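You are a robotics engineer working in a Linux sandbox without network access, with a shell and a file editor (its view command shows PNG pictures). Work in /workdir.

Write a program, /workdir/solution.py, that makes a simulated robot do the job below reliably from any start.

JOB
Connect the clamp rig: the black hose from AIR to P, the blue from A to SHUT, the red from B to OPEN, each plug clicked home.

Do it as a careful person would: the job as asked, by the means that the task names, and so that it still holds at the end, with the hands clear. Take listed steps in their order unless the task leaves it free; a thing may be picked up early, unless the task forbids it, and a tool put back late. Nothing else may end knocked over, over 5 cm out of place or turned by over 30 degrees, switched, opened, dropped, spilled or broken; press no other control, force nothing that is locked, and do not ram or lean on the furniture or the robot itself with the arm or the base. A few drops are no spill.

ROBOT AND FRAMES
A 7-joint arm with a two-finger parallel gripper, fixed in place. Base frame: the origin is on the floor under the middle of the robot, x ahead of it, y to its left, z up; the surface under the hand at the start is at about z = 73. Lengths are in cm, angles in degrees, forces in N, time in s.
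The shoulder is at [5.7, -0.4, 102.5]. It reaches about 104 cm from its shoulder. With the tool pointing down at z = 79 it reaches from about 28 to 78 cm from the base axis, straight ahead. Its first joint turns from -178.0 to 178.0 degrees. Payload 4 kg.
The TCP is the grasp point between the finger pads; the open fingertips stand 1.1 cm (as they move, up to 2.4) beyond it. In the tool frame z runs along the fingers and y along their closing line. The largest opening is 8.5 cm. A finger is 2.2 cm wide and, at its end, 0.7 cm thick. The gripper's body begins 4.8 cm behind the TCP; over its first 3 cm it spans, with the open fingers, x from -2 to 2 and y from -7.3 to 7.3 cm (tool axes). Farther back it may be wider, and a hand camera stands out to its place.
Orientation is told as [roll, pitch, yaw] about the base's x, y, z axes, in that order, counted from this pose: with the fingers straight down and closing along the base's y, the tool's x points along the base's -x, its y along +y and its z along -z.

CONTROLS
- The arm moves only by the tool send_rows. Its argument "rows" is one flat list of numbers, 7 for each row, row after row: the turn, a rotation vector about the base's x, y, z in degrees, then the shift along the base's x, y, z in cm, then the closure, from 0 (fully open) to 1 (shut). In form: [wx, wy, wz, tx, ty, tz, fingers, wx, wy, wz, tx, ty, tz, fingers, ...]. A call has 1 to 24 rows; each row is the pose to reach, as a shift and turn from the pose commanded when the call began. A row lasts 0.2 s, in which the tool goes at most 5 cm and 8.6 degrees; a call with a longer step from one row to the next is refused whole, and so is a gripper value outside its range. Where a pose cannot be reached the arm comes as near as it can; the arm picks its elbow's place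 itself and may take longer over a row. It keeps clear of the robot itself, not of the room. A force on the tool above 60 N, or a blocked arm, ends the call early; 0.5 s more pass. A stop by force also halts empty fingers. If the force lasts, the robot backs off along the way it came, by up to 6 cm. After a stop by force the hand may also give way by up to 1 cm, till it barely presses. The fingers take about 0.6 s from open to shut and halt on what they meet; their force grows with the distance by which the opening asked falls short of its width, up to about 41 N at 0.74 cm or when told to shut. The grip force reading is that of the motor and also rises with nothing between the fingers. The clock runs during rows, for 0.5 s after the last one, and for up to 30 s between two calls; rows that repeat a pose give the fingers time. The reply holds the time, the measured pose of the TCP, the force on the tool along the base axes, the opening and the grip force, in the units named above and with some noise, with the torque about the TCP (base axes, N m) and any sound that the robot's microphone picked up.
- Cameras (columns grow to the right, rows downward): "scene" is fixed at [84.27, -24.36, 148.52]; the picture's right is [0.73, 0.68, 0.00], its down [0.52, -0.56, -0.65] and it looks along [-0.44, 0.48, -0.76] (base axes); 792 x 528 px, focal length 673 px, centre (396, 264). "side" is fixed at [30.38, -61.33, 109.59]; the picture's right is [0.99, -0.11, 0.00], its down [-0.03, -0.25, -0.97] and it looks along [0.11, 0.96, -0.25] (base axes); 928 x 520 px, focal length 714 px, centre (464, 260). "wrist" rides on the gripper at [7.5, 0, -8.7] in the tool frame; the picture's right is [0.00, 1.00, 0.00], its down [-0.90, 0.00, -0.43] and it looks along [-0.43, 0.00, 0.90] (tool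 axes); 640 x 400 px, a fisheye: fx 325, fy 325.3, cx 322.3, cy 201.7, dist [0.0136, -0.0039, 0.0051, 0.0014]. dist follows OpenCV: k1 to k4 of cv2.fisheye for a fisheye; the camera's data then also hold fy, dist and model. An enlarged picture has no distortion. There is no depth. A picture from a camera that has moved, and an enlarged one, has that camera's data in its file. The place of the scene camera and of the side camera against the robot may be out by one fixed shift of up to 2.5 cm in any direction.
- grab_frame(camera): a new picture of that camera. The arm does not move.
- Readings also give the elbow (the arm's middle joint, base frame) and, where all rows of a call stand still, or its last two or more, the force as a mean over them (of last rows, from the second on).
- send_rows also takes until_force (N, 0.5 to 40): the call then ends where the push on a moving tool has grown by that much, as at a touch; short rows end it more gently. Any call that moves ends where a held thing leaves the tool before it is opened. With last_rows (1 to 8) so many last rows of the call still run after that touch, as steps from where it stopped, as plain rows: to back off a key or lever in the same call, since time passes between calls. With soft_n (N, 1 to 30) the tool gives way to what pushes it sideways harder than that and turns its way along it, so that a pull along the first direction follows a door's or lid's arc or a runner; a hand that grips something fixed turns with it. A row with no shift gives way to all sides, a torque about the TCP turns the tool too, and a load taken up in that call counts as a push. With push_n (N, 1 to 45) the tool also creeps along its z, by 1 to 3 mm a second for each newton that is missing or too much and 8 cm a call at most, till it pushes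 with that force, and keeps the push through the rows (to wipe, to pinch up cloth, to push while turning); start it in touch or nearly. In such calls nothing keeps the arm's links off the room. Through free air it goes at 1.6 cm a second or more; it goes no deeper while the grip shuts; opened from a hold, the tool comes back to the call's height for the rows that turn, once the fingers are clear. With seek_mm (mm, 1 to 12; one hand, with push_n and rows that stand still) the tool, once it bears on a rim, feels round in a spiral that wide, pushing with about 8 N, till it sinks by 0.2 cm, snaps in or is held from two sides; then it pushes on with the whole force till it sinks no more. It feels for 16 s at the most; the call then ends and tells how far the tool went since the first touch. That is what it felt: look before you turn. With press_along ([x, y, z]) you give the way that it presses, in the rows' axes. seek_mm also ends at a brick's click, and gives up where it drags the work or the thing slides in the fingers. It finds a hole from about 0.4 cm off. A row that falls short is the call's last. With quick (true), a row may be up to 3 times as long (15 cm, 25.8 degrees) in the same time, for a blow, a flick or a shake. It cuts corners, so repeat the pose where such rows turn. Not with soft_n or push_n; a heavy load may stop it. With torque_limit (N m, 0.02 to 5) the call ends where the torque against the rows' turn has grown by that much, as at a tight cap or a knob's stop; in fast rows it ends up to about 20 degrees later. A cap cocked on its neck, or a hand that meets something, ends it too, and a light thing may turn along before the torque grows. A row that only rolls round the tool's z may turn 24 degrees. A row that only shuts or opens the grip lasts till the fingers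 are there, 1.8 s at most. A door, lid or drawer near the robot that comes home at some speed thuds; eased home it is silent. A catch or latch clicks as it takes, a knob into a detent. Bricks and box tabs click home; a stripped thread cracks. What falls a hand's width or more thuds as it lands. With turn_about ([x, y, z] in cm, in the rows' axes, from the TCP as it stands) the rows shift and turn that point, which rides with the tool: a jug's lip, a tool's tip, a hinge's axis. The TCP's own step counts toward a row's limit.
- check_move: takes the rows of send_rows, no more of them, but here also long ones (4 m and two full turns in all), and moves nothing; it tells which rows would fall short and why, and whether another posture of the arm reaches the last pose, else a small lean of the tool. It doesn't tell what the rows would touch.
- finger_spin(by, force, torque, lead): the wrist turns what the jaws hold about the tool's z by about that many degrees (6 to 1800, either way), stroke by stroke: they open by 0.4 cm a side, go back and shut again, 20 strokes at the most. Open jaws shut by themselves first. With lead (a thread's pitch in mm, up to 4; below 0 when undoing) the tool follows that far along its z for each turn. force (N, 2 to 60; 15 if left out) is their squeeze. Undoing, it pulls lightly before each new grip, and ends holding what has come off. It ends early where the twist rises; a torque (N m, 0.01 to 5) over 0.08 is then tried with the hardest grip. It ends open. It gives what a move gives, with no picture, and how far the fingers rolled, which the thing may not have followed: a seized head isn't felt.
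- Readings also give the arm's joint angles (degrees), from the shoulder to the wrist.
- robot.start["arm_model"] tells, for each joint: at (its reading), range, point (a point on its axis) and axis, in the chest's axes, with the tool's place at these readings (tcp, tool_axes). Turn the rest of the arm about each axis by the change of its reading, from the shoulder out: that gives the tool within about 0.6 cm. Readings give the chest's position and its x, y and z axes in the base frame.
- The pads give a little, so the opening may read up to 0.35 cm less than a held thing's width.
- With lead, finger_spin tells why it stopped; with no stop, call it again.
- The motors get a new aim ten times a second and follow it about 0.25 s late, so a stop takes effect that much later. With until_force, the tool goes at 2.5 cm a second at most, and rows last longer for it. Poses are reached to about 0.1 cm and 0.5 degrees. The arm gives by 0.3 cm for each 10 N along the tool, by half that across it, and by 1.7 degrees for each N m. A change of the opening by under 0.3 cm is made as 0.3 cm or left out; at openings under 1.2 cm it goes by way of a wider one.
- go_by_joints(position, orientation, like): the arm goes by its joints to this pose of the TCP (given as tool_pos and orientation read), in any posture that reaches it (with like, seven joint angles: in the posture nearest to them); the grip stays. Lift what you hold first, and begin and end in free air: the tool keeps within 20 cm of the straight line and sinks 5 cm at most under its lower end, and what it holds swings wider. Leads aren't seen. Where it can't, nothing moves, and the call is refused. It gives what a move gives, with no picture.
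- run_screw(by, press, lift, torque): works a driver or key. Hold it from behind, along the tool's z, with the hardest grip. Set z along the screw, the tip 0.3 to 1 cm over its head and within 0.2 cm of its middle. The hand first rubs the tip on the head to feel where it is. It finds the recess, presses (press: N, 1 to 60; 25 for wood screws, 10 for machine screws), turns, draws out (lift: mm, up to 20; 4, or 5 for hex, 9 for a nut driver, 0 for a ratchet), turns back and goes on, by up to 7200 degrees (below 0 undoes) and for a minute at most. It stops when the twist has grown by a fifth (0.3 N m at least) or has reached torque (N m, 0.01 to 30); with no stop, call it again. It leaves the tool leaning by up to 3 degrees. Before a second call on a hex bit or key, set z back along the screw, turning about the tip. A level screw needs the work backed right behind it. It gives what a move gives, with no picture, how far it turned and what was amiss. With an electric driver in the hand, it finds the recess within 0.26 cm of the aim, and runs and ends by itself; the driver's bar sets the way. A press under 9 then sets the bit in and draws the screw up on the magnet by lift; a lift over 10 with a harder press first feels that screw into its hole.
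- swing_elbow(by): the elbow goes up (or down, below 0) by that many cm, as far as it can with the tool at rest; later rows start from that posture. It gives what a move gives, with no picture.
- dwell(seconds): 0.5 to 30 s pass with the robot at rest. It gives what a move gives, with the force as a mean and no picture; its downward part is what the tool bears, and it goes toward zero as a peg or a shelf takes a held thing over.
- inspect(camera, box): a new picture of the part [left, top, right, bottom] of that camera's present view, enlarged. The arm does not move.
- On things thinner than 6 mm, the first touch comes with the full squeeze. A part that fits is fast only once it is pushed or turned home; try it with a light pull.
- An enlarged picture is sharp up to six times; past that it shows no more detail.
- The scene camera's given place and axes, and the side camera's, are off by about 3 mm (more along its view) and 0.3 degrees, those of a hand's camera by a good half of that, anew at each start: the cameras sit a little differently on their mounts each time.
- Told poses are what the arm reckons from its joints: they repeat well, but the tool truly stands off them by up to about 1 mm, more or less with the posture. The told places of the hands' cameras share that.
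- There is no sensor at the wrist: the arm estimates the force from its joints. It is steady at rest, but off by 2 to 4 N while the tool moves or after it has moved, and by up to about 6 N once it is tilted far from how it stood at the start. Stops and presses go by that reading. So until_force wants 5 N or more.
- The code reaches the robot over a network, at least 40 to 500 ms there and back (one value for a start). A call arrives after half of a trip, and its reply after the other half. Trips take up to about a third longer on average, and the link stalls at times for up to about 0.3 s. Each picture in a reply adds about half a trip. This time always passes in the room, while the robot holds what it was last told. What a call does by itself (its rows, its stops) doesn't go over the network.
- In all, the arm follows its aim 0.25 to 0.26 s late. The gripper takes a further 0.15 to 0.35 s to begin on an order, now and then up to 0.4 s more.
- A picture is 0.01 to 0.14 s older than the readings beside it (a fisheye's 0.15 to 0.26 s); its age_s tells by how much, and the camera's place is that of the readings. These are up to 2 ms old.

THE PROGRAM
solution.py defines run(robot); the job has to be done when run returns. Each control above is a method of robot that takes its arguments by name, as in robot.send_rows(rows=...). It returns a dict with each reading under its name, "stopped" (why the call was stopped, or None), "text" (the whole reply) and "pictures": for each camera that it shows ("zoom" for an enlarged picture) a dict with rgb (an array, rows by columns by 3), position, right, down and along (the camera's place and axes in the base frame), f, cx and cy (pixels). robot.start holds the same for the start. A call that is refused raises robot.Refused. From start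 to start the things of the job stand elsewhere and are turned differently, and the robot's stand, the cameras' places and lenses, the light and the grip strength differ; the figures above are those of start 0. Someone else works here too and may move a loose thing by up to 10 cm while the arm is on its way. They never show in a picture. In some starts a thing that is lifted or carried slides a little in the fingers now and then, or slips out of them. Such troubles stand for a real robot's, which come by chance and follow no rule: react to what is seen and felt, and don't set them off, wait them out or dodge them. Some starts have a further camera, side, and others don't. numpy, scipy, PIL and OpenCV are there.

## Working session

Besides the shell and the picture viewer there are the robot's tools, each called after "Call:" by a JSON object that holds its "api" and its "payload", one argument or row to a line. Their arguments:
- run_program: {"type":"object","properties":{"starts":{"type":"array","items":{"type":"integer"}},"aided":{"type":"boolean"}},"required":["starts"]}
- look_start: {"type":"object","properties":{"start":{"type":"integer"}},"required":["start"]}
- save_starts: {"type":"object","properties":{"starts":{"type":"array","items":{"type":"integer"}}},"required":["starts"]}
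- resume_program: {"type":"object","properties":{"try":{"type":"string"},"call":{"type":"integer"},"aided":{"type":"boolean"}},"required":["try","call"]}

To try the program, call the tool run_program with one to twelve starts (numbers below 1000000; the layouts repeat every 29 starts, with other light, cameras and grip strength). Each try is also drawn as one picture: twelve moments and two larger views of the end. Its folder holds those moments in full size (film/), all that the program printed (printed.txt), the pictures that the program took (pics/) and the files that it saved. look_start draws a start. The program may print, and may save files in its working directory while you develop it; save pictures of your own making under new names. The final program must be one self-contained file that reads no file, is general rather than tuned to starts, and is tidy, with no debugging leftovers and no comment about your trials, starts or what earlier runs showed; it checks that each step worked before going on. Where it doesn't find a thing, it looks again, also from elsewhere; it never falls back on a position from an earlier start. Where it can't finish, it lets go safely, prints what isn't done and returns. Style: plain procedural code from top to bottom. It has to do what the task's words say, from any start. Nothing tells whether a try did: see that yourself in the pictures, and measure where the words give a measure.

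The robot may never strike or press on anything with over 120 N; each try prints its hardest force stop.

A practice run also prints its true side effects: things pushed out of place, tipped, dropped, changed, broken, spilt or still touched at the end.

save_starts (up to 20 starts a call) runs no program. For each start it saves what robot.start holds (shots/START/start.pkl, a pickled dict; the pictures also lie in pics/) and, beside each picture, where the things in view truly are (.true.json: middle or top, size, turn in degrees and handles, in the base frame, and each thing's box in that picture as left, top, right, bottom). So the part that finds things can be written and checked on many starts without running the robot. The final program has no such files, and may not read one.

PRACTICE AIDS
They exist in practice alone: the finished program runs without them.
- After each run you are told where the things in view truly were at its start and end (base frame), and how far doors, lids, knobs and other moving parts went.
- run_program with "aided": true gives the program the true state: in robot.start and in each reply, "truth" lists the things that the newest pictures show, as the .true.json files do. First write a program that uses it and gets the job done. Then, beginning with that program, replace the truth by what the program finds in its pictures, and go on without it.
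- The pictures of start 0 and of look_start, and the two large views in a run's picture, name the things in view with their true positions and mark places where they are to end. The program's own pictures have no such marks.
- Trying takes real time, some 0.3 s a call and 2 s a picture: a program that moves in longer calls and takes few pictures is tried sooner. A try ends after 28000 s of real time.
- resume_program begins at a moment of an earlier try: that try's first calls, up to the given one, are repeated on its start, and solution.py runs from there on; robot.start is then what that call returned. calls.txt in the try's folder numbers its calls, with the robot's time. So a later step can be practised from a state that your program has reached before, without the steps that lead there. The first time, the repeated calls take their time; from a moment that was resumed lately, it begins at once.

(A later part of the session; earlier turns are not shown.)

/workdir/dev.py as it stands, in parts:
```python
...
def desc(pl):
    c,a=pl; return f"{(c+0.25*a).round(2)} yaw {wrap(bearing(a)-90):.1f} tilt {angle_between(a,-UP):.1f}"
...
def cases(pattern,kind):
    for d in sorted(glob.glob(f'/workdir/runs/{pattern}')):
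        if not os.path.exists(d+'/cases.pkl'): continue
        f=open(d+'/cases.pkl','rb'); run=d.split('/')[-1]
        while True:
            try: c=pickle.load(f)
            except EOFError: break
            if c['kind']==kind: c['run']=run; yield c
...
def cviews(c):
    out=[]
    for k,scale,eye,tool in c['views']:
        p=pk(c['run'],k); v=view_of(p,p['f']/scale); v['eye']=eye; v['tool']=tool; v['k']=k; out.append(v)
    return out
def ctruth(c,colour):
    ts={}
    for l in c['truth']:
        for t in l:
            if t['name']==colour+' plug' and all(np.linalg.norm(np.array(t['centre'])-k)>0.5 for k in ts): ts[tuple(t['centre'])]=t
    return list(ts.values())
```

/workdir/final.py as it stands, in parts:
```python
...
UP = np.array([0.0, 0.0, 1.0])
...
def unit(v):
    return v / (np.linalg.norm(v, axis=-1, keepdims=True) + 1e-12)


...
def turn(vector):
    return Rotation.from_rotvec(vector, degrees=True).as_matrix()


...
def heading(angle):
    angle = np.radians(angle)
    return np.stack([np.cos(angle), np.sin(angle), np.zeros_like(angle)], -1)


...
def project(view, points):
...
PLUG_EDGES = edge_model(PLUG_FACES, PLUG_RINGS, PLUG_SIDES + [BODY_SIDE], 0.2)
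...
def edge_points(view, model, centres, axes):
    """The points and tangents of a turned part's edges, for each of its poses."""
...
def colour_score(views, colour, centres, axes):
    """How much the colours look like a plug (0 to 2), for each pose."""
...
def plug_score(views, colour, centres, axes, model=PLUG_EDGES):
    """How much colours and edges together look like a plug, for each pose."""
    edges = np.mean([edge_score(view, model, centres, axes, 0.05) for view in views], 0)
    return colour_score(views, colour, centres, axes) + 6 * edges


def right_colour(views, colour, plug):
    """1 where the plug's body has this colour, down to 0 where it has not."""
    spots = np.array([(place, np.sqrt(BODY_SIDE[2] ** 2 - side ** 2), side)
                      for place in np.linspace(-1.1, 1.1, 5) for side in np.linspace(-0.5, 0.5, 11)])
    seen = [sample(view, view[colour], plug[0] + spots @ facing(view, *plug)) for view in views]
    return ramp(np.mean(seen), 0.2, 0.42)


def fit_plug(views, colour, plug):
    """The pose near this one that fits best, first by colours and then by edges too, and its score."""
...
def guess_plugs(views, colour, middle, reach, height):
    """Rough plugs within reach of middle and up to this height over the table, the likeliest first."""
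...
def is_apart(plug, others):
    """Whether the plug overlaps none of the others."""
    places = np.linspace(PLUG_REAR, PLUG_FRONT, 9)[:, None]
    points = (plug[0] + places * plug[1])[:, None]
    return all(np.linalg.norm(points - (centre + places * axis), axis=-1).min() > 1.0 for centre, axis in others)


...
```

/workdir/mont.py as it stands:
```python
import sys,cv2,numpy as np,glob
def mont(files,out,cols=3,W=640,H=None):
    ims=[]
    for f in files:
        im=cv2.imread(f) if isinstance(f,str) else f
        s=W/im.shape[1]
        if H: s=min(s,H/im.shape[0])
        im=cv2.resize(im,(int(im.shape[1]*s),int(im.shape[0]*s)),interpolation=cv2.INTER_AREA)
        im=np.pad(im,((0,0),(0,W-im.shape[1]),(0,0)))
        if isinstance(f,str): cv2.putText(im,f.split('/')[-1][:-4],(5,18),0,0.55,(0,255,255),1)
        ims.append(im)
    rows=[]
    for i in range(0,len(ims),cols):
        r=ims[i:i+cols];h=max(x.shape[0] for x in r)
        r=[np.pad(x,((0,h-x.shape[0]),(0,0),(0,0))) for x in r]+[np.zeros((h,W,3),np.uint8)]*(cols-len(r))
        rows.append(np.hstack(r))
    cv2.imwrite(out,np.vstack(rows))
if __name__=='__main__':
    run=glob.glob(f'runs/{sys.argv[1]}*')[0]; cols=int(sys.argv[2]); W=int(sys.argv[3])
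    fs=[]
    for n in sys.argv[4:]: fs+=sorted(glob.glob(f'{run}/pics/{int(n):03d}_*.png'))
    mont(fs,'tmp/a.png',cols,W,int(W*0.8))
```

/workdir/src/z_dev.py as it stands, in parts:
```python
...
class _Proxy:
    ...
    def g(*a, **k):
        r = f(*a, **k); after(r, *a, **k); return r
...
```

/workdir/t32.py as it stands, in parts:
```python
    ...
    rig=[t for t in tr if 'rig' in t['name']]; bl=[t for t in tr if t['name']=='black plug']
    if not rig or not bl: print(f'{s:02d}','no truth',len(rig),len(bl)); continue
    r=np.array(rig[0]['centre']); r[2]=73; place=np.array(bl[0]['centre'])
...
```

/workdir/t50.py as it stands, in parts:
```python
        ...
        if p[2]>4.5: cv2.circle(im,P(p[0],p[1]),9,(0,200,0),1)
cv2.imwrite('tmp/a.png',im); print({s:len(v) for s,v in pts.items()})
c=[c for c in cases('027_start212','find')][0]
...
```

View /workdir/runs/029_start224/film.png

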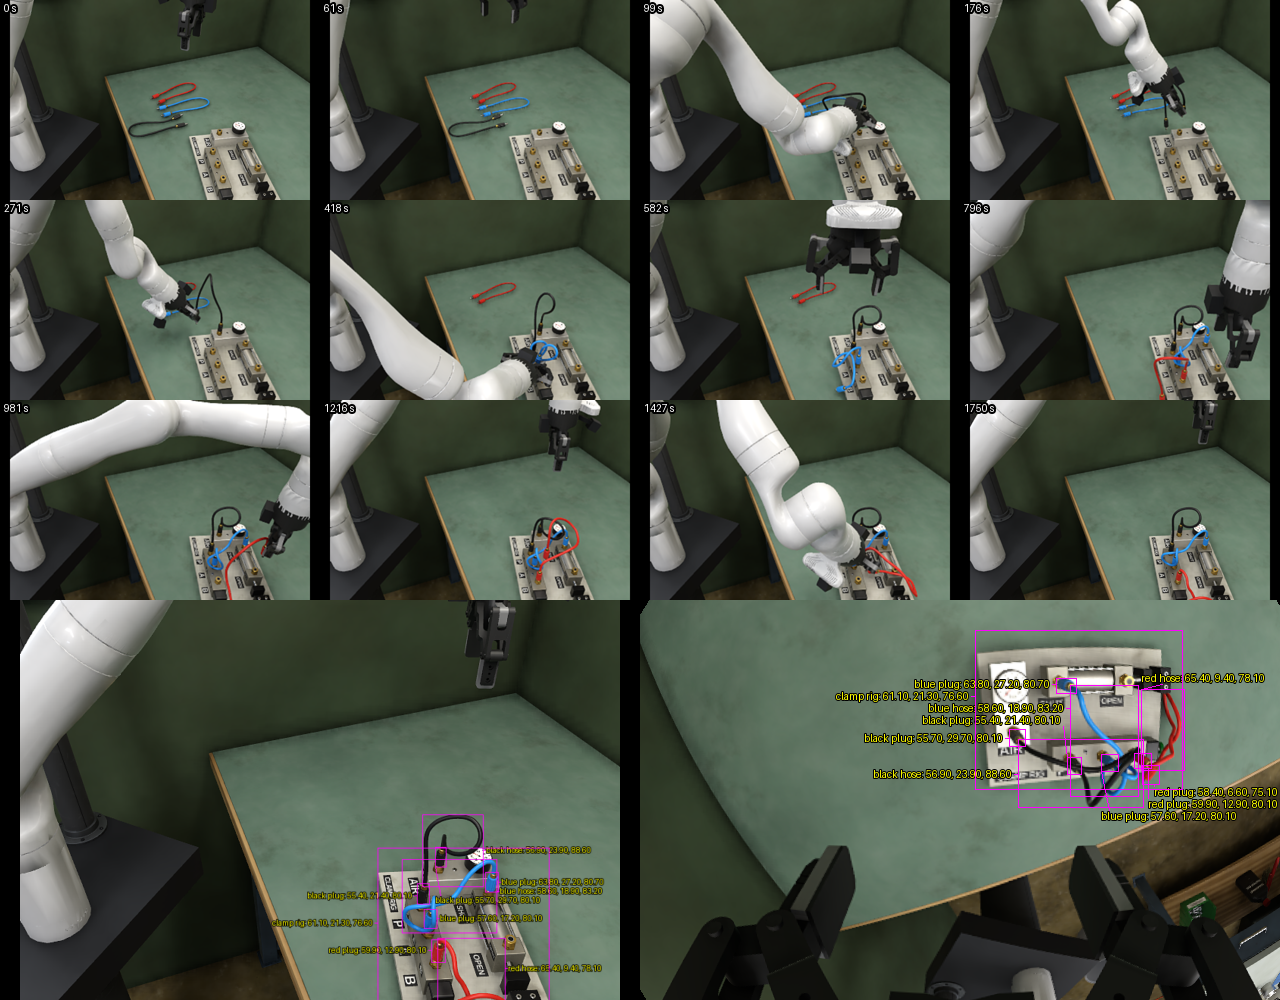

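```bash
cd /workdir; for s in 225 227 231; do echo "#### $s"; grep -v "held\|socket \[\|fit_rig\|wall\|JOINTS\|push True\|measure" runs/029_start$s/log.txt | sed -e 's/check_rig (array([^)]*), /rig /' | cut -c1-230 ; done | head -190
```

```text
#### 225
[14 p7 31s] rig 0.72)
[28 p13 54s] find black [4.15, 4.15, 4.15, 3.77, 3.53, 2.67] 
      [49.89 24.89 73.82] y-108 t94 loc[-19.7  -1.5   0.8] | true [49.8, 24.9, 73.8] y-90.0 t93 
      [51.11 28.72 73.8 ] y-107 t91 loc[-23.7  -1.    0.8] | true [51.0, 28.7, 73.7] y-116.0 t89
[39 p14 83s] take True cost 4.1 [-0.78  0.    2.03] a39.0 s0.0 side[-0.  -0.1  1. ] L170 w229 spin-272 arc0 land-81 near [(4.21, 0.05)] width 1.36 27.4 q[ 100   65   60  121   26    6 -111] | true [49.8, 24.9, 73.8] y-90.0 t93
[58 p18 120s] == connect AIR True cpu 9
[65 p21 132s] rig 0.71) AIR 5.0 z0.08 xy0.09;
[76 p22 163s] HEARD pop
[76 p22 163s] take True cost 2.3 [-0.45  0.    1.96] a39.0 s0.0 side[0.3 0.9 0. ] L0 w228 spin-70 arc0 land-133 near [(4.27, 0.08)] width 1.4 27.8 q[  0  59  -6  57 -16  98 -32] | true [48.5, 15.3, 80.1] y-99.0 t1
[88 p26 186s] STOP stopped in row 6: the force on the tool changed by as much as was asked; the commanded pos [48.32, 13.66, 82.59] [0.7, -1.2, 1.3] [-11.6, 40.0, -2.8, 117.1, -65.2, 44.4, -33.0]
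[98 p26 200s] == reseat AIR False
[105 p29 212s] rig 0.71) AIR 4.8 z0.12 xy0.06;
[112 p32 223s] find black [1.99, 1.94, 1.72, 1.34, 1.11, 0.53]
[126 p38 244s] find black [2.88, 1.57, 1.01, 1.0, 0.88, 0.8]
[133 p41 256s] find black [2.76, 0.8, 0.75, 0.7, 0.44, 0.24]
[140 p44 266s] find black [1.0, 0.85, 0.85, 0.75, 0.65, 0.59]
[154 p50 287s] find black [1.49, 1.28, 0.93, 0.67, 0.55, 0.43]
[161 p53 298s] find black [1.34, 1.12, 1.12, 0.93, 0.88, 0.79]
[168 p56 309s] find black [0.2, 0.2, 0.18, 0.16, 0.15, 0.0]
[175 p59 321s] find black [2.71, 1.86, 1.15, 1.13, 0.72, 0.68]
[182 p62 332s] find black [1.36, 0.67, 0.47, 0.38, 0.0, 0.0]
[189 p65 344s] find black [2.02, 1.53, 1.08, 0.85, 0.39, 0.32]
[196 p68 356s] find black [2.56, 1.23, 0.99, 0.69, 0.0, 0.0]
[207 p69 382s] HEARD pop
[207 p69 382s] take True cost 3.1 [-0.47  0.    1.93] a33.0 s0.0 side[0.5 0.9 0. ] L90 w238 spin30 arc0 land-85 near [(4.21, 0.02)] width 1.4 28.6 q[ -2  51  -6  71 -17  84 -38] | true [48.5, 15.3, 80.1] y-173.0 t2
[226 p73 415s] == reseat AIR False
[226 p73 415s] == connect P False cpu 39
[233 p76 425s] rig 0.71) AIR 4.9 z0.04 xy0.08;
[240 p79 435s] find black [3.08, 3.08, 0.99, 0.65, 0.63, 0.56]
[254 p85 456s] find black [3.43, 0.98, 0.41, 0.39, 0.34, 0.22] 
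      [43.55 20.96 75.32] y-131 t10 loc[-14.7  -6.8   2.6] | true [43.4, 21.0, 75.2] y-131.0 t11
[263 p86 476s] take True cost 0.9 [-0.45  0.    1.96] a39.0 s0.0 side[-0.8  0.6  0. ] L-130 w173 spin93 arc98 land160 near [(4.23, 0.13)] width 1.4 27.7 q[ 39  66   4  51   7 101  -1] | true [43.4, 21.0, 75.2] y-131.0 t11
[280 p90 505s] == connect P True cpu 46
[287 p93 520s] rig 0.7) AIR 4.9 z0.03 xy0.11; P 4.6 z0.03 xy0.07;
[301 p99 539s] find blue [4.99, 4.99, 4.99, 4.93, 4.93, 4.93] 
      [40.25 34.37 73.66] y90 t89 loc[-27.3 -12.2   0.7] | true [40.1, 34.4, 73.7] y90.0 t90 
      [40.31 28.74 73.84] y104 t96 loc[-21.8 -11.1   0.8] | true [40.2, 28.7, 73.9] y108.0 t98
[312 p100 584s] take True cost 3.6 [-0.64  0.    2.13] a57.0 s0.0 side[-0.   0.1  1. ] L-10 w25 spin56 arc0 land-82 near [(5.08, 0.12)] width 1.4 27.8 q[ 28  62  -8  59  -6  96 160] | true [40.2, 28.7, 73.9] y108.0 t98
[331 p104 632s] == connect A True cpu 53
[338 p107 646s] rig 0.69) A 4.8 z0.08 xy0.12; AIR 4.9 z0.07 xy0.13; P 4.5 z0.10 xy0.10;
[349 p108 674s] HEARD pop
[349 p108 674s] take True cost 8.0 [-0.81  0.    1.9 ] a27.0 s0.0 side[ 1.  -0.2  0. ] L80 w294 spin90 arc0 land26 near [(5.12, 0.07)] width 1.4 27.4 q[-38  23 -18 125 -33  38 -61] | true [42.1, 4.2, 80.1] y130.0 t1
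[368 p112 709s] == reseat A False
[375 p115 720s] rig 0.69) A 4.9 z-0.01 xy0.08; AIR 4.9 z0.02 xy0.12; P 4.5 z0.05 xy0.08;
[382 p118 731s] find blue [4.04, 4.04, 2.11, 1.47, 1.34, 1.32] 
      [38.68 -1.01 76.49] y39 t1 loc[ 7.9 -7.6  3.7] | true [38.6, -1.0, 76.4] y-160.0 t3
[390 p119 756s] take True cost 7.3 [1.04 0.   4.62] a35.0 s0.0 side[ 1.  -0.2 -0. ] Lnan w0 spin0 arc0 land100 near [(4.96, 0.21)] width 0.47 28.1 q[-60  30 -23 124 -31  45 -46] | true [38.6, -1.0, 76.4] y-160.0 t3
[396 p119 772s] put_down
[396 p119 772s] relocate
[396 p119 772s] == connect SHUT False cpu 65
[403 p122 788s] rig 0.68) A 4.9 z0.01 xy0.08; AIR 5.0 z0.02 xy0.10; P 4.6 z0.05 xy0.09;
[410 p125 798s] find blue [4.7, 4.7, 2.81, 2.41, 2.29, 2.19] 
      [44.31  0.41 76.37] y-47 t16 loc[ 5.5 -2.3  3.6] | true [44.2, 0.4, 76.4] y-152.0 t16
[419 p126 819s] take True cost 3.9 [-0.8   0.    1.97] a33.0 s0.0 side[0.2 1.  0.1] L150 w195 spin66 arc81 land-63 near [(5.25, 0.03)] width 1.4 27.8 q[-21  47 -11  85  -9  73  -1] | true [44.2, 0.4, 76.4] y-152.0 t16
[436 p130 847s] == connect SHUT True cpu 69
[443 p133 858s] rig 0.66) A 5.0 z0.02 xy0.09; AIR 4.4 z0.03 xy0.10; P 4.6 z0.02 xy0.11; SHUT 4.7 z0.06 xy0.01;
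[457 p139 879s] find red [4.8, 4.8, 4.8, 4.8, 4.75, 4.75] 
      [42.09 37.78 73.87] y93 t97 loc[-31.  -11.    0.8] | true [42.0, 37.7, 73.9] y98.0 t98 
      [42.34 41.97 73.69] y86 t90 loc[-35.1 -11.5   0.7] | true [42.2, 42.0, 73.7] y87.0 t90
[468 p140 922s] take True cost 4.9 [-0.53  0.    2.16] a63.0 s0.0 side[-0.   0.1  1. ] L0 w42 spin77 arc0 land-73 near [(4.79, 0.1)] width 1.36 27.8 q[ 32  65  -8  49 -11  95 147] | true [42.0, 37.7, 73.9] y98.0 t98
[487 p144 970s] == connect B True cpu 76
[494 p147 984s] rig 0.65) A 4.9 z0.01 xy0.09; AIR 4.5 z0.02 xy0.10; B 4.7 z-0.03 xy0.05; P 4.6 z0.09 xy0.10; SHUT 4.7 z0.06 xy0.02;
[505 p148 1012s] HEARD pop
[505 p148 1012s] take True cost 8.2 [-0.39  0.    2.01] a45.0 s0.0 side[0.3 0.9 0. ] L0 w208 spin-70 arc0 land-125 near [(5.08, 0.05)] width 1.36 27.8 q[-18  58  -8  66  -7  99 -18] | true [41.2, -0.6, 80.1] y139.0 t1
[524 p152 1046s] == reseat B False
[531 p155 1060s] rig 0.65) A 4.9 z0.04 xy0.10; AIR 4.5 z0.10 xy0.13; B 4.8 z-0.01 xy0.05; P 4.6 z0.06 xy0.12; SHUT 4.7 z0.11 xy0.04;
[538 p158 1071s] find red [4.55, 4.55, 2.37, 2.14, 2.13, 2.03] 
      [36.52  3.14 75.25] y-141 t8 loc[  4.1 -10.5   2.5] | true [36.4, 3.2, 75.2] y74.0 t8
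[546 p159 1093s] take True cost 3.9 [-0.47  0.45  1.94] a35.0 s0.0 side[-0.9 -0.5 -0.1] Lnan w0 spin0 arc0 land100 near [(5.11, 0.07)] width 1.4 28.2 q[ 57  40   3 127  47  49  12] | true [36.4, 3.2, 75.2] y74.0 t8
[552 p159 1111s] put_down
[552 p159 1111s] relocate
[552 p159 1111s] == connect OPEN False cpu 89
[559 p162 1124s] rig 0.65) A 4.9 z0.03 xy0.11; AIR 4.5 z0.06 xy0.10; B 4.9 z0.01 xy0.05; P 4.6 z0.10 xy0.12; SHUT 4.7 z0.10 xy0.03;
[566 p165 1135s] find red [4.75, 4.75, 4.75, 2.37, 2.29, 2.07] 
      [36.18  2.29 75.25] y-118 t10 loc[  5.  -10.7   2.5] | true [36.1, 2.3, 75.2] y74.0 t10
[575 p166 1160s] take True cost 10.1 [-0.39  0.    2.01] a45.0 s0.0 side[ 1.  -0.2  0. ] L40 w287 spin46 arc209 land139 near [(5.3, 0.13)] width 1.4 28.2 q[-82  48 -40 139 -37  21 -20] | true [36.1, 2.3, 75.2] y74.0 t10
[592 p170 1190s] == connect OPEN True cpu 93
[599 p173 1202s] rig 0.63) A 4.2 z0.00 xy0.08; AIR 4.4 z0.08 xy0.11; B 4.7 z0.10 xy0.07; OPEN 4.6 z0.25 xy0.00; P 4.6 z0.11 xy0.12; SHUT 4.7 z0.09 xy0.05;
#### 227
[15 p7 28s] rig 0.72)
[29 p13 49s] find black [3.63, 3.63, 3.47, 3.47, 3.41, 2.89] 
      [55.97 34.15 73.97] y-92 t100 loc[-31.8   9.8   0.9] | true [56.1, 34.1, 73.9] y-82.0 t97 
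      [55.78 30.12 73.67] y-94 t89 loc[-27.9   8.8   0.7] | true [55.9, 30.1, 73.7] y-93.0 t90
[40 p14 82s] take True cost 2.5 [-0.45  0.    1.96] a39.0 s0.0 side[-0.  -0.2  1. ] L-32 w218 spin-108 arc0 land-107 near [(3.87, 0.13)] width 1.36 28.2 q[ 96  71  58 115 -36 -11 -43] | true [56.1, 34.1, 73.9] y-82.0 t97
[42 p14 92s] HEARD thud
[59 p18 114s] == connect AIR True cpu 9
[66 p21 126s] rig 0.72) AIR 4.5 z0.00 xy0.08;
[77 p22 155s] HEARD pop
[77 p22 155s] take True cost 3.7 [-0.47  0.    1.93] a33.0 s0.0 side[0.9 0.5 0. ] L-42 w242 spin-70 arc0 land-159 near [(4.43, 0.09)] width 1.4 27.7 q[-10  50  -7  73 -18  82 -40] | true [50.0, 10.5, 80.1] y104.0 t1
[96 p26 184s] == reseat AIR False
[103 p29 196s] rig 0.71) AIR 4.5 z0.01 xy0.09;
[110 p32 204s] find black [1.74, 0.83, 0.8, 0.68, 0.52, 0.15]
[124 p38 221s] find black [2.11, 1.38, 1.36, 0.65, 0.52, 0.34]
[131 p41 230s] find black [0.71, 0.71, 0.69, 0.67, 0.66, 0.66]
[138 p44 239s] find black [0.57, 0.52, 0.49, 0.45, 0.39, 0.36]
[152 p50 257s] find black [1.75, 1.36, 1.35, 0.77, 0.47, 0.27]
[159 p53 267s] find black [0.77, 0.66, 0.58, 0.5, 0.43, 0.37]
[166 p56 276s] find black [0.79, 0.69, 0.63, 0.46, 0.33, 0.31]
[173 p59 287s] find black [3.14, 2.67, 1.95, 1.74, 0.92, 0.88]
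[180 p62 296s] find black [2.01, 1.91, 1.36, 1.11, 0.98, 0.59]
[187 p65 306s] find black [2.01, 0.79, 0.63, 0.63, 0.47, 0.45]
[194 p68 316s] find black [1.37, 1.32, 0.89, 0.62, 0.0, 0.0]
[205 p69 341s] HEARD pop
[205 p69 341s] take True cost 2.2 [-0.45  0.    1.96] a39.0 s0.0 side[ 0.7 -0.7  0. ] L-2 w312 spin40 arc0 land-101 near [(4.53, 0.09)] width 1.4 27.5 q[-55  40 -49 126 -31  18 -75] | true [50.0, 10.6, 80.0] y35.0 t0
[225 p73 369s] == reseat AIR False
[225 p73 369s] == connect P False cpu 39
[232 p76 379s] rig 0.71) AIR 4.5 z0.01 xy0.13;
[239 p79 387s] find black [3.48, 3.47, 1.04, 0.92, 0.61, 0.53] 
      [43.4  13.41 75.23] y-113 t4 loc[-14.   -6.6   2.5] | true [43.5, 13.4, 75.2] y81.0 t5
[248 p80 408s] take True cost 2.5 [-0.3   0.    2.05] a51.0 s0.0 side[ 0.9 -0.4  0. ] L18 w296 spin39 arc95 land113 near [(4.94, 0.05)] width 1.4 27.7 q[-60  58 -45 125 -30  23 -42] | true [43.5, 13.4, 75.2] y81.0 t5
[266 p84 434s] == connect P True cpu 44
[273 p87 445s] rig 0.71) AIR 4.6 z0.13 xy0.13; P 4.3 z-0.03 xy0.10;
[287 p93 460s] find blue [4.89, 4.89, 4.82, 4.82, 4.82, 4.82] 
      [58.71 29.58 73.82] y-111 t92 loc[-26.8  11.6   0.8] | true [58.8, 29.5, 73.7] y-113.0 t89 
      [58.58 25.9  73.83] y-104 t90 loc[-23.2  10.7   0.8] | true [58.7, 25.8, 73.7] y-109.0 t87
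[298 p94 488s] take True cost 6.2 [-0.81  0.    1.9 ] a27.0 s0.0 side[-0. -0.  1.] L-2 w231 spin-59 arc0 land-74 near [(4.87, 0.1)] width 1.4 27.8 q[ 95  80  65 101   4  17 -96] | true [58.8, 29.5, 73.7] y-113.0 t89
[317 p98 520s] == connect A True cpu 52
[324 p101 531s] rig 0.7) A 4.6 z0.02 xy0.03; AIR 4.5 z0.15 xy0.13; P 4.3 z-0.02 xy0.08;
[335 p102 557s] HEARD pop
[335 p102 557s] take True cost 6.2 [-0.47  0.    1.93] a33.0 s0.0 side[0.9 0.5 0. ] L-42 w225 spin-70 arc0 land-126 near [(5.13, 0.03)] width 1.4 27.3 q[-20  50  -4  71 -14  87 -28] | true [48.3, -2.1, 80.1] y146.0 t0
[354 p106 586s] == reseat A False
[361 p109 599s] rig 0.7) A 4.5 z0.08 xy0.02; AIR 4.4 z0.09 xy0.11; P 4.1 z-0.06 xy0.08;
[368 p112 608s] find blue [4.38, 2.61, 2.6, 2.44, 1.64, 1.44] 
      [43.83  1.32 76.47] y-140 t6 loc[-2.2 -8.7  3.7] | true [43.9, 1.3, 76.4] y70.0 t7
[377 p113 631s] take True cost 10.7 [-0.7   0.    2.11] a51.0 s0.0 side[ 0.6 -0.8  0. ] L158 w308 spin208 arc261 land-93 near [(5.21, 0.11)] width 1.4 27.5 q[-90  63 -56 140 -44   3 -31] | true [43.9, 1.3, 76.4] y70.0 t7
[396 p117 663s] == connect SHUT True cpu 62
[403 p120 674s] rig 0.67) A 4.4 z0.10 xy0.20; AIR 4.3 z-0.03 xy0.13; P 3.4 z-0.04 xy0.08; SHUT 4.4 z0.10 xy0.08;
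[417 p126 689s] find red [4.44, 4.44, 4.44, 4.42, 4.42, 4.42] 
      [49.58 42.89 73.69] y10 t93 loc[-41.3   5.6   0.7] | true [49.7, 42.9, 73.7] y12.0 t90 
      [45.93 42.4  73.75] y7 t92 loc[-41.6   1.9   0.7] | true [46.1, 42.4, 73.7] y8.0 t90
[428 p127 724s] take True cost 4.7 [-0.78  0.    2.03] a39.0 s0.0 side[ 0. -0.  1.] L-12 w129 spin173 arc0 land-85 near [(4.62, 0.14)] width 1.36 27.8 q[ -8  64 -48 103 -34  18 114] | true [46.1, 42.4, 73.7] y8.0 t90
[448 p131 762s] == connect B True cpu 70
[455 p134 773s] rig 0.67) A 4.3 z0.11 xy0.24; AIR 4.2 z0.02 xy0.15; B 4.5 z-0.00 xy0.06; P 3.3 z0.01 xy0.13; SHUT 4.4 z0.11 xy0.09;
[466 p135 795s] HEARD pop
[466 p135 795s] take True cost 7.1 [-0.47  0.    1.9 ] a27.0 s0.0 side[ 0.9 -0.4  0. ] L8 w269 spin30 arc0 land-37 near [(4.98, 0.08)] width 1.4 28.1 q[-39  36 -10  98 -23  58 -56] | true [49.3, -6.9, 80.1] y101.0 t1
[485 p139 822s] == reseat B False
[492 p142 833s] rig 0.67) A 4.3 z0.14 xy0.22; AIR 4.4 z-0.01 xy0.16; B 4.4 z-0.02 xy0.04; P 3.3 z-0.01 xy0.11; SHUT 4.4 z0.10 xy0.09;
[499 p145 841s] find red [4.3, 2.09, 1.99, 1.86, 1.67, 1.08] 
      [42.14 -9.2  75.26] y-99 t5 loc[  7.8 -12.5   2.5] | true [42.2, -9.2, 75.2] y129.0 t5
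[508 p146 864s] take True cost 4.1 [-0.45  0.    1.96] a39.0 s0.0 side[ 0.6 -0.8 -0. ] L-2 w292 spin49 arc183 land163 near [(4.74, 0.07)] width 1.4 28.2 q[-84  45 -36 128 -39  26 -36] | true [42.2, -9.2, 75.2] y129.0 t5
[526 p150 890s] == connect OPEN True cpu 80
[533 p153 901s] rig 0.64) A 4.1 z0.11 xy0.19; AIR 4.3 z0.11 xy0.16; B 4.3 z-0.02 xy0.05; OPEN 4.5 z-0.01 xy0.01; P 2.9 z0.05 xy0.13; SHUT 4.3 z0.08 xy0.09;
#### 231
[14 p7 26s] rig 0.71)
[28 p13 48s] find black [4.1, 4.1, 4.1, 4.07, 4.07, 2.97] 
      [ 23.7  -34.54  73.83] y-160 t97 loc[-24.3  -5.7   0.8] | true [23.7, -34.5, 73.9] y-154.0 t98 
      [ 19.44 -35.41  73.6 ] y-169 t90 loc[-20.   -5.6   0.6] | true [19.4, -35.4, 73.7] y-167.0 t90
[36 p14 71s] take True cost 3.4 [-0.52  0.45  2.02] a80.0 s0.0 side[ 0.  -0.1  1. ] Lnan w0 spin0 arc0 land170 near [(4.25, 0.08)] width 1.37 44.9 q[-57  24   4 133  13   6 -22] | true [23.7, -34.5, 73.9] y-154.0 t98
[42 p14 82s] put_down
[42 p14 82s] relocate
[42 p14 82s] == connect AIR False cpu 9
[49 p17 92s] rig 0.71)
[63 p23 110s] find black [4.06, 4.06, 4.06, 2.87, 2.76, 2.75] 
      [ 31.63 -38.72  74.2 ] y-163 t97 loc[-31.5  -0.3   1.2] | true [31.6, -38.7, 74.2] y-158.0 t97
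[74 p24 145s] take True cost 4.2 [-0.64  0.    2.13] a57.0 s0.0 side[-0.2 -0.1  1. ] L-40 w194 spin-141 arc0 land-122 near [(4.16, 0.08)] width 1.41 44.8 q[  4  47  55 134  19 -13 -59] | true [31.6, -38.7, 74.2] y-158.0 t97
[93 p28 184s] == connect AIR True cpu 16
[100 p31 199s] rig 0.7) AIR 4.8 z0.02 xy0.07;
[111 p32 223s] HEARD pop
[111 p32 223s] take True cost 5.1 [-0.45  0.    1.96] a39.0 s0.0 side[ 0.9 -0.5  0. ] L0 w293 spin30 arc0 land-74 near [(4.61, 0.01)] width 1.41 44.5 q[-141   36  -29  117  -35   40  -55] | true [10.2, -41.5, 80.1] y18.0 t1
[130 p36 252s] == reseat AIR False
[137 p39 263s] rig 0.7) AIR 4.9 z-0.02 xy0.08;
[144 p42 272s] find black [4.61, 1.58, 1.42, 1.42, 1.17, 0.71] 
      [  6.15 -36.19  76.5 ] y171 t5 loc[-6.8 -6.8  3.8] | true [6.1, -36.2, 76.4] y55.0 t4
[153 p43 292s] take True cost 3.1 [-0.47  0.    1.93] a33.0 s0.0 side[0.9 0.3 0.1] L50 w236 spin29 arc32 land164 near [(4.31, 0.09)] width 1.41 44.5 q[-115   41   -3   99  -21   64  -24] | true [6.1, -36.2, 76.4] y55.0 t4
[170 p47 317s] == connect P True cpu 25
[177 p50 327s] rig 0.69) AIR 4.8 z-0.02 xy0.09; P 4.4 z-0.03 xy0.10;
[191 p56 344s] find blue [4.97, 4.97, 4.97, 4.93, 4.93, 4.93] 
      [ 34.9  -30.61  73.71] y-4 t90 loc[-36.   -7.2   0.7] | true [34.9, -30.6, 73.7] y-3.0 t90 
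      [ 31.11 -30.52  73.84] y-1 t96 loc[-32.3  -7.9   0.8] | true [31.1, -30.5, 73.8] y3.0 t96
[202 p57 384s] take False cost 4.0 [-0.78  0.    2.03] a39.0 s0.0 side[0.  0.1 1. ] L-10 w39 spin91 arc0 land-83 near [(5.46, 0.06)] width 0.0 36.6 q[-70  68  -6  62 -17 103 158] | true [31.1, -30.5, 73.8] y3.0 t96
[205 p57 390s] put_down
[205 p57 390s] == connect A False cpu 31
[212 p60 407s] rig 0.69) AIR 4.8 z-0.05 xy0.06; P 4.5 z-0.06 xy0.09;
[226 p66 425s] find blue [5.09, 5.09, 5.09, 5.02, 5.02, 5.02] 
      [ 35.14 -30.28  73.68] y-4 t90 loc[-36.3  -7.5   0.7] | true [35.1, -30.3, 73.7] y-4.0 t90 
      [ 30.72 -29.32  73.9 ] y3 t99 loc[-32.1  -9.2   0.9] | true [30.7, -29.3, 73.9] y9.0 t98
[237 p67 468s] take True cost 4.2 [-0.45  0.    1.96] a39.0 s0.0 side[0.  0.2 1. ] L-30 w36 spin67 arc0 land-102 near [(5.31, 0.07)] width 1.41 44.9 q[-70  70 -10  61 -13 105 157] | true [30.7, -29.3, 73.9] y9.0 t98
[256 p71 513s] == connect A True cpu 40
[263 p74 525s] rig 0.68) A 4.9 z-0.01 xy0.02; AIR 4.8 z-0.03 xy0.11; P 4.4 z-0.05 xy0.09;
[274 p75 549s] HEARD pop
[274 p75 549s] take True cost 3.5 [-0.45  0.    1.96] a39.0 s0.0 side[ 0.9 -0.5  0. ] L0 w275 spin30 arc0 land-54 near [(5.31, 0.02)] width 1.41 45.1 q[-140   38   -6  106  -36   61  -40] | true [-2.4, -39.4, 80.1] y38.0 t0
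[293 p79 580s] == reseat A False
[300 p82 592s] rig 0.68) A 4.8 z0.02 xy0.05; AIR 4.7 z0.12 xy0.07; P 4.4 z-0.04 xy0.10;
[307 p85 602s] find blue [3.78, 3.78, 1.1, 1.08, 1.06, 1.04] 
      [ -3.41 -33.31  75.14] y166 t12 loc[  2.1 -11.2   2.4] | true [-3.4, -33.3, 75.2] y49.0 t11
[316 p86 625s] take True cost 2.7 [-0.45  0.    1.96] a39.0 s0.0 side[ 0.9 -0.5 -0. ] L150 w267 spin176 arc211 land-75 near [(5.43, 0.06)] width 1.41 44.7 q[-166   43  -22  122  -37   41  -16] | true [-3.4, -33.3, 75.2] y49.0 t11
[335 p90 658s] == connect SHUT True cpu 50
[342 p93 669s] rig 0.67) A 4.9 z0.02 xy0.10; AIR 4.9 z-0.04 xy0.06; P 3.9 z-0.03 xy0.10; SHUT 4.9 z0.04 xy0.05;
[356 p99 688s] find red [4.7, 4.7, 4.7, 4.64, 4.64, 4.64] 
```

```bash
cd /workdir; cat > t52.py <<'E'
from dev import *
rows=[]
for spec in sys.argv[1:]:
  run,ks=spec.split(':'); ks=list(map(int,ks.split(',')))
  for c in cases(run,'find'):
    if c['views'][-1][0] not in ks: continue
    vs=cviews(c); col=c['colour']; middle,reach,known=c['args'][:3]
    ts=[t for t in ctruth(c,col) if all(np.linalg.norm(np.array(t['centre'])-k[0])>1 for k in known)]
    if not ts: print(run,c['views'][-1][0],'no truth'); continue
    t=np.array(ts[0]['centre'])
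    gs=[p for p in guess_plugs(vs,col,middle,reach,13) if is_apart(p,known)]
    fits=sorted((fit_plug(vs,col,p) for p in gs[:12]),key=lambda f:-f[1]); b=fits[0][0]
    tb,tm=max((fit_plug(vs,col,(t+0.25*UP,unit(-UP+0.15*heading(a)))) for a in np.arange(0,360,90.)),key=lambda f:f[1])
    print(run,c['views'][-1][0],t,ts[0]['tilt'],'loc',((t-c['rig'][:3])@turn(c['rig'][3]*UP)).round(1),'best',desc(b),round(float(fits[0][1]),2),'| from truth',desc(tb),round(float(tm),2),[round(float(plug_score([v],col,*tb)),2) for v in vs],[round(float(colour_score([v],col,*tb)),2) for v in vs],[round(float(right_colour([v],col,tb)),2) for v in vs],'guess rank',[i for i,g in enumerate(gs) if np.linalg.norm(g[0]-tb[0])<1.2])
    row=[]
    for v in vs:
        im=v['rgb'][...,::-1].astype(np.uint8).copy()
        for q in project(v,edge_points(v,PLUG_EDGES,*tb)[0])[::3]: cv2.circle(im,tuple(np.rint(q).astype(int).tolist()),0,(0,255,0),-1)
        q=project(v,t); s=int(v['scale']*12); row.append(cv2.resize(cv2.getRectSubPix(im,(s,s),(float(q[0]),float(q[1]))),(300,300)))
    rows.append(np.hstack(row))
while len(rows)%2: rows.append(rows[0]*0)
cv2.imwrite('tmp/a.png',np.vstack([np.hstack(rows[i:i+2]) for i in range(0,len(rows),2)]))
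E
python3 t52.py 029_start225:32,38,59,79,85 029_start227:32,38,59,79 029_start224:32,38,41
```

```text
029_start225 32 [48.2 22.5 75.2] 6 loc [-17.   -2.5   2.2] best [47.57 15.59 78.96] yaw 73.8 tilt 125.1 1.99 | from truth [48.29 22.52 75.34] yaw -152.5 tilt 5.1 2.07 [4.19, 3.13, 3.1] [1.39, 0.93, 0.83] [1.0, 0.14, 0.25] guess rank [0, 19]
029_start225 38 [48.2 22.5 75.2] 6 loc [-17.   -2.5   2.2] best [45.54 16.95 74.78] yaw -134.0 tilt 6.5 2.88 | from truth [48.32 22.48 75.29] yaw -155.6 tilt 7.2 0.92 [4.07, 3.02, 2.97] [1.15, 0.84, 0.85] [0.54, 0.0, 0.28] guess rank [0, 24, 28]
029_start225 59 [48.2 22.5 75.2] 6 loc [-17.   -2.5   2.2] best [48.31 22.49 75.27] yaw -146.1 tilt 8.0 2.71 | from truth [48.31 22.49 75.27] yaw -145.9 tilt 8.0 2.69 [2.78, 3.5, 4.39] [0.89, 1.07, 1.39] [0.23, 0.55, 1.0] guess rank [0]
029_start225 79 [43.4 21.  75.2] 11 loc [-14.7  -6.9   2.2] best [43.56 20.95 75.27] yaw -123.9 tilt 11.4 3.08 | from truth [43.55 20.95 75.27] yaw -123.3 tilt 11.4 3.09 [3.11, 3.19, 2.96] [0.96, 1.21, 0.87] [1.0, 1.0, 0.32] guess rank [0, 4, 17]
029_start225 85 [43.4 21.  75.2] 11 loc [-14.7  -6.9   2.2] best [43.55 20.96 75.32] yaw -131.3 tilt 10.5 3.43 | from truth [43.55 20.96 75.33] yaw -130.9 tilt 10.5 3.44 [4.18, 3.04, 3.08] [1.44, 1.05, 0.85] [1.0, 0.82, 0.52] guess rank [0, 28]
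029_start227 32 [46.4 16.8 75.2] 6 loc [-16.7  -2.9   2.2] best [46.29 16.81 75.27] yaw -159.2 tilt 4.6 1.74 | from truth [46.29 16.81 75.27] yaw -162.7 tilt 4.6 1.71 [3.02, 3.28, 3.06] [0.97, 0.97, 0.83] [1.0, 0.15, 0.02] guess rank [0, 13, 20]
029_start227 38 [46.4 16.8 75.2] 6 loc [-16.7  -2.9   2.2] best [49.37 13.13 82.73] yaw 97.0 tilt 3.4 2.11 | from truth [46.29 16.79 75.23] yaw -166.9 tilt 5.8 1.42 [3.9, 2.99, 3.01] [1.31, 0.87, 0.8] [1.0, 0.0, 0.03] guess rank [0, 4]
029_start227 59 [46.4 16.8 75.2] 6 loc [-16.7  -2.9   2.2] best [46.3  16.84 75.4 ] yaw -162.8 tilt 6.8 3.14 | from truth [46.27 16.82 75.28] yaw -173.6 tilt 5.9 2.7 [2.74, 3.49, 3.84] [0.83, 1.05, 1.37] [0.02, 0.39, 1.0] guess rank [0, 4]
029_start227 79 [43.5 13.4 75.2] 5 loc [-14.   -6.5   2.2] best [43.4  13.41 75.23] yaw -112.8 tilt 4.2 3.48 | from truth [43.41 13.41 75.23] yaw -114.1 tilt 4.3 3.48 [4.03, 3.48, 2.93] [1.61, 1.26, 0.88] [1.0, 1.0, 0.35] guess rank [0, 9]
029_start224 32 [50.2 34.3 75.2] 11 loc [-16.1  -3.3   2.2] best [50.24 34.58 75.51] yaw -103.3 tilt 6.6 2.89 | from truth [50.24 34.58 75.5 ] yaw -102.2 tilt 6.6 2.89 [3.06, 2.53, 3.1] [1.1, 1.15, 0.83] [1.0, 1.0, 0.47] guess rank [0, 4, 12]
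029_start224 38 [50.2 34.3 75.2] 11 loc [-16.1  -3.3   2.2] best [50.3  34.41 75.32] yaw -131.1 tilt 9.5 2.39 | from truth [50.3  34.41 75.32] yaw -130.7 tilt 9.3 2.41 [3.1, 2.8, 2.69] [1.18, 0.81, 0.54] [1.0, 0.38, 0.25] guess rank [2]
029_start224 41 [50.2 34.3 75.2] 11 loc [-16.1  -3.3   2.2] best [50.27 34.36 75.25] yaw -135.3 tilt 11.1 3.59 | from truth [50.27 34.36 75.25] yaw -135.3 tilt 10.9 3.59 [2.93, 3.64, 4.2] [0.67, 1.19, 1.43] [0.08, 1.0, 1.0] guess rank [0, 1]
```

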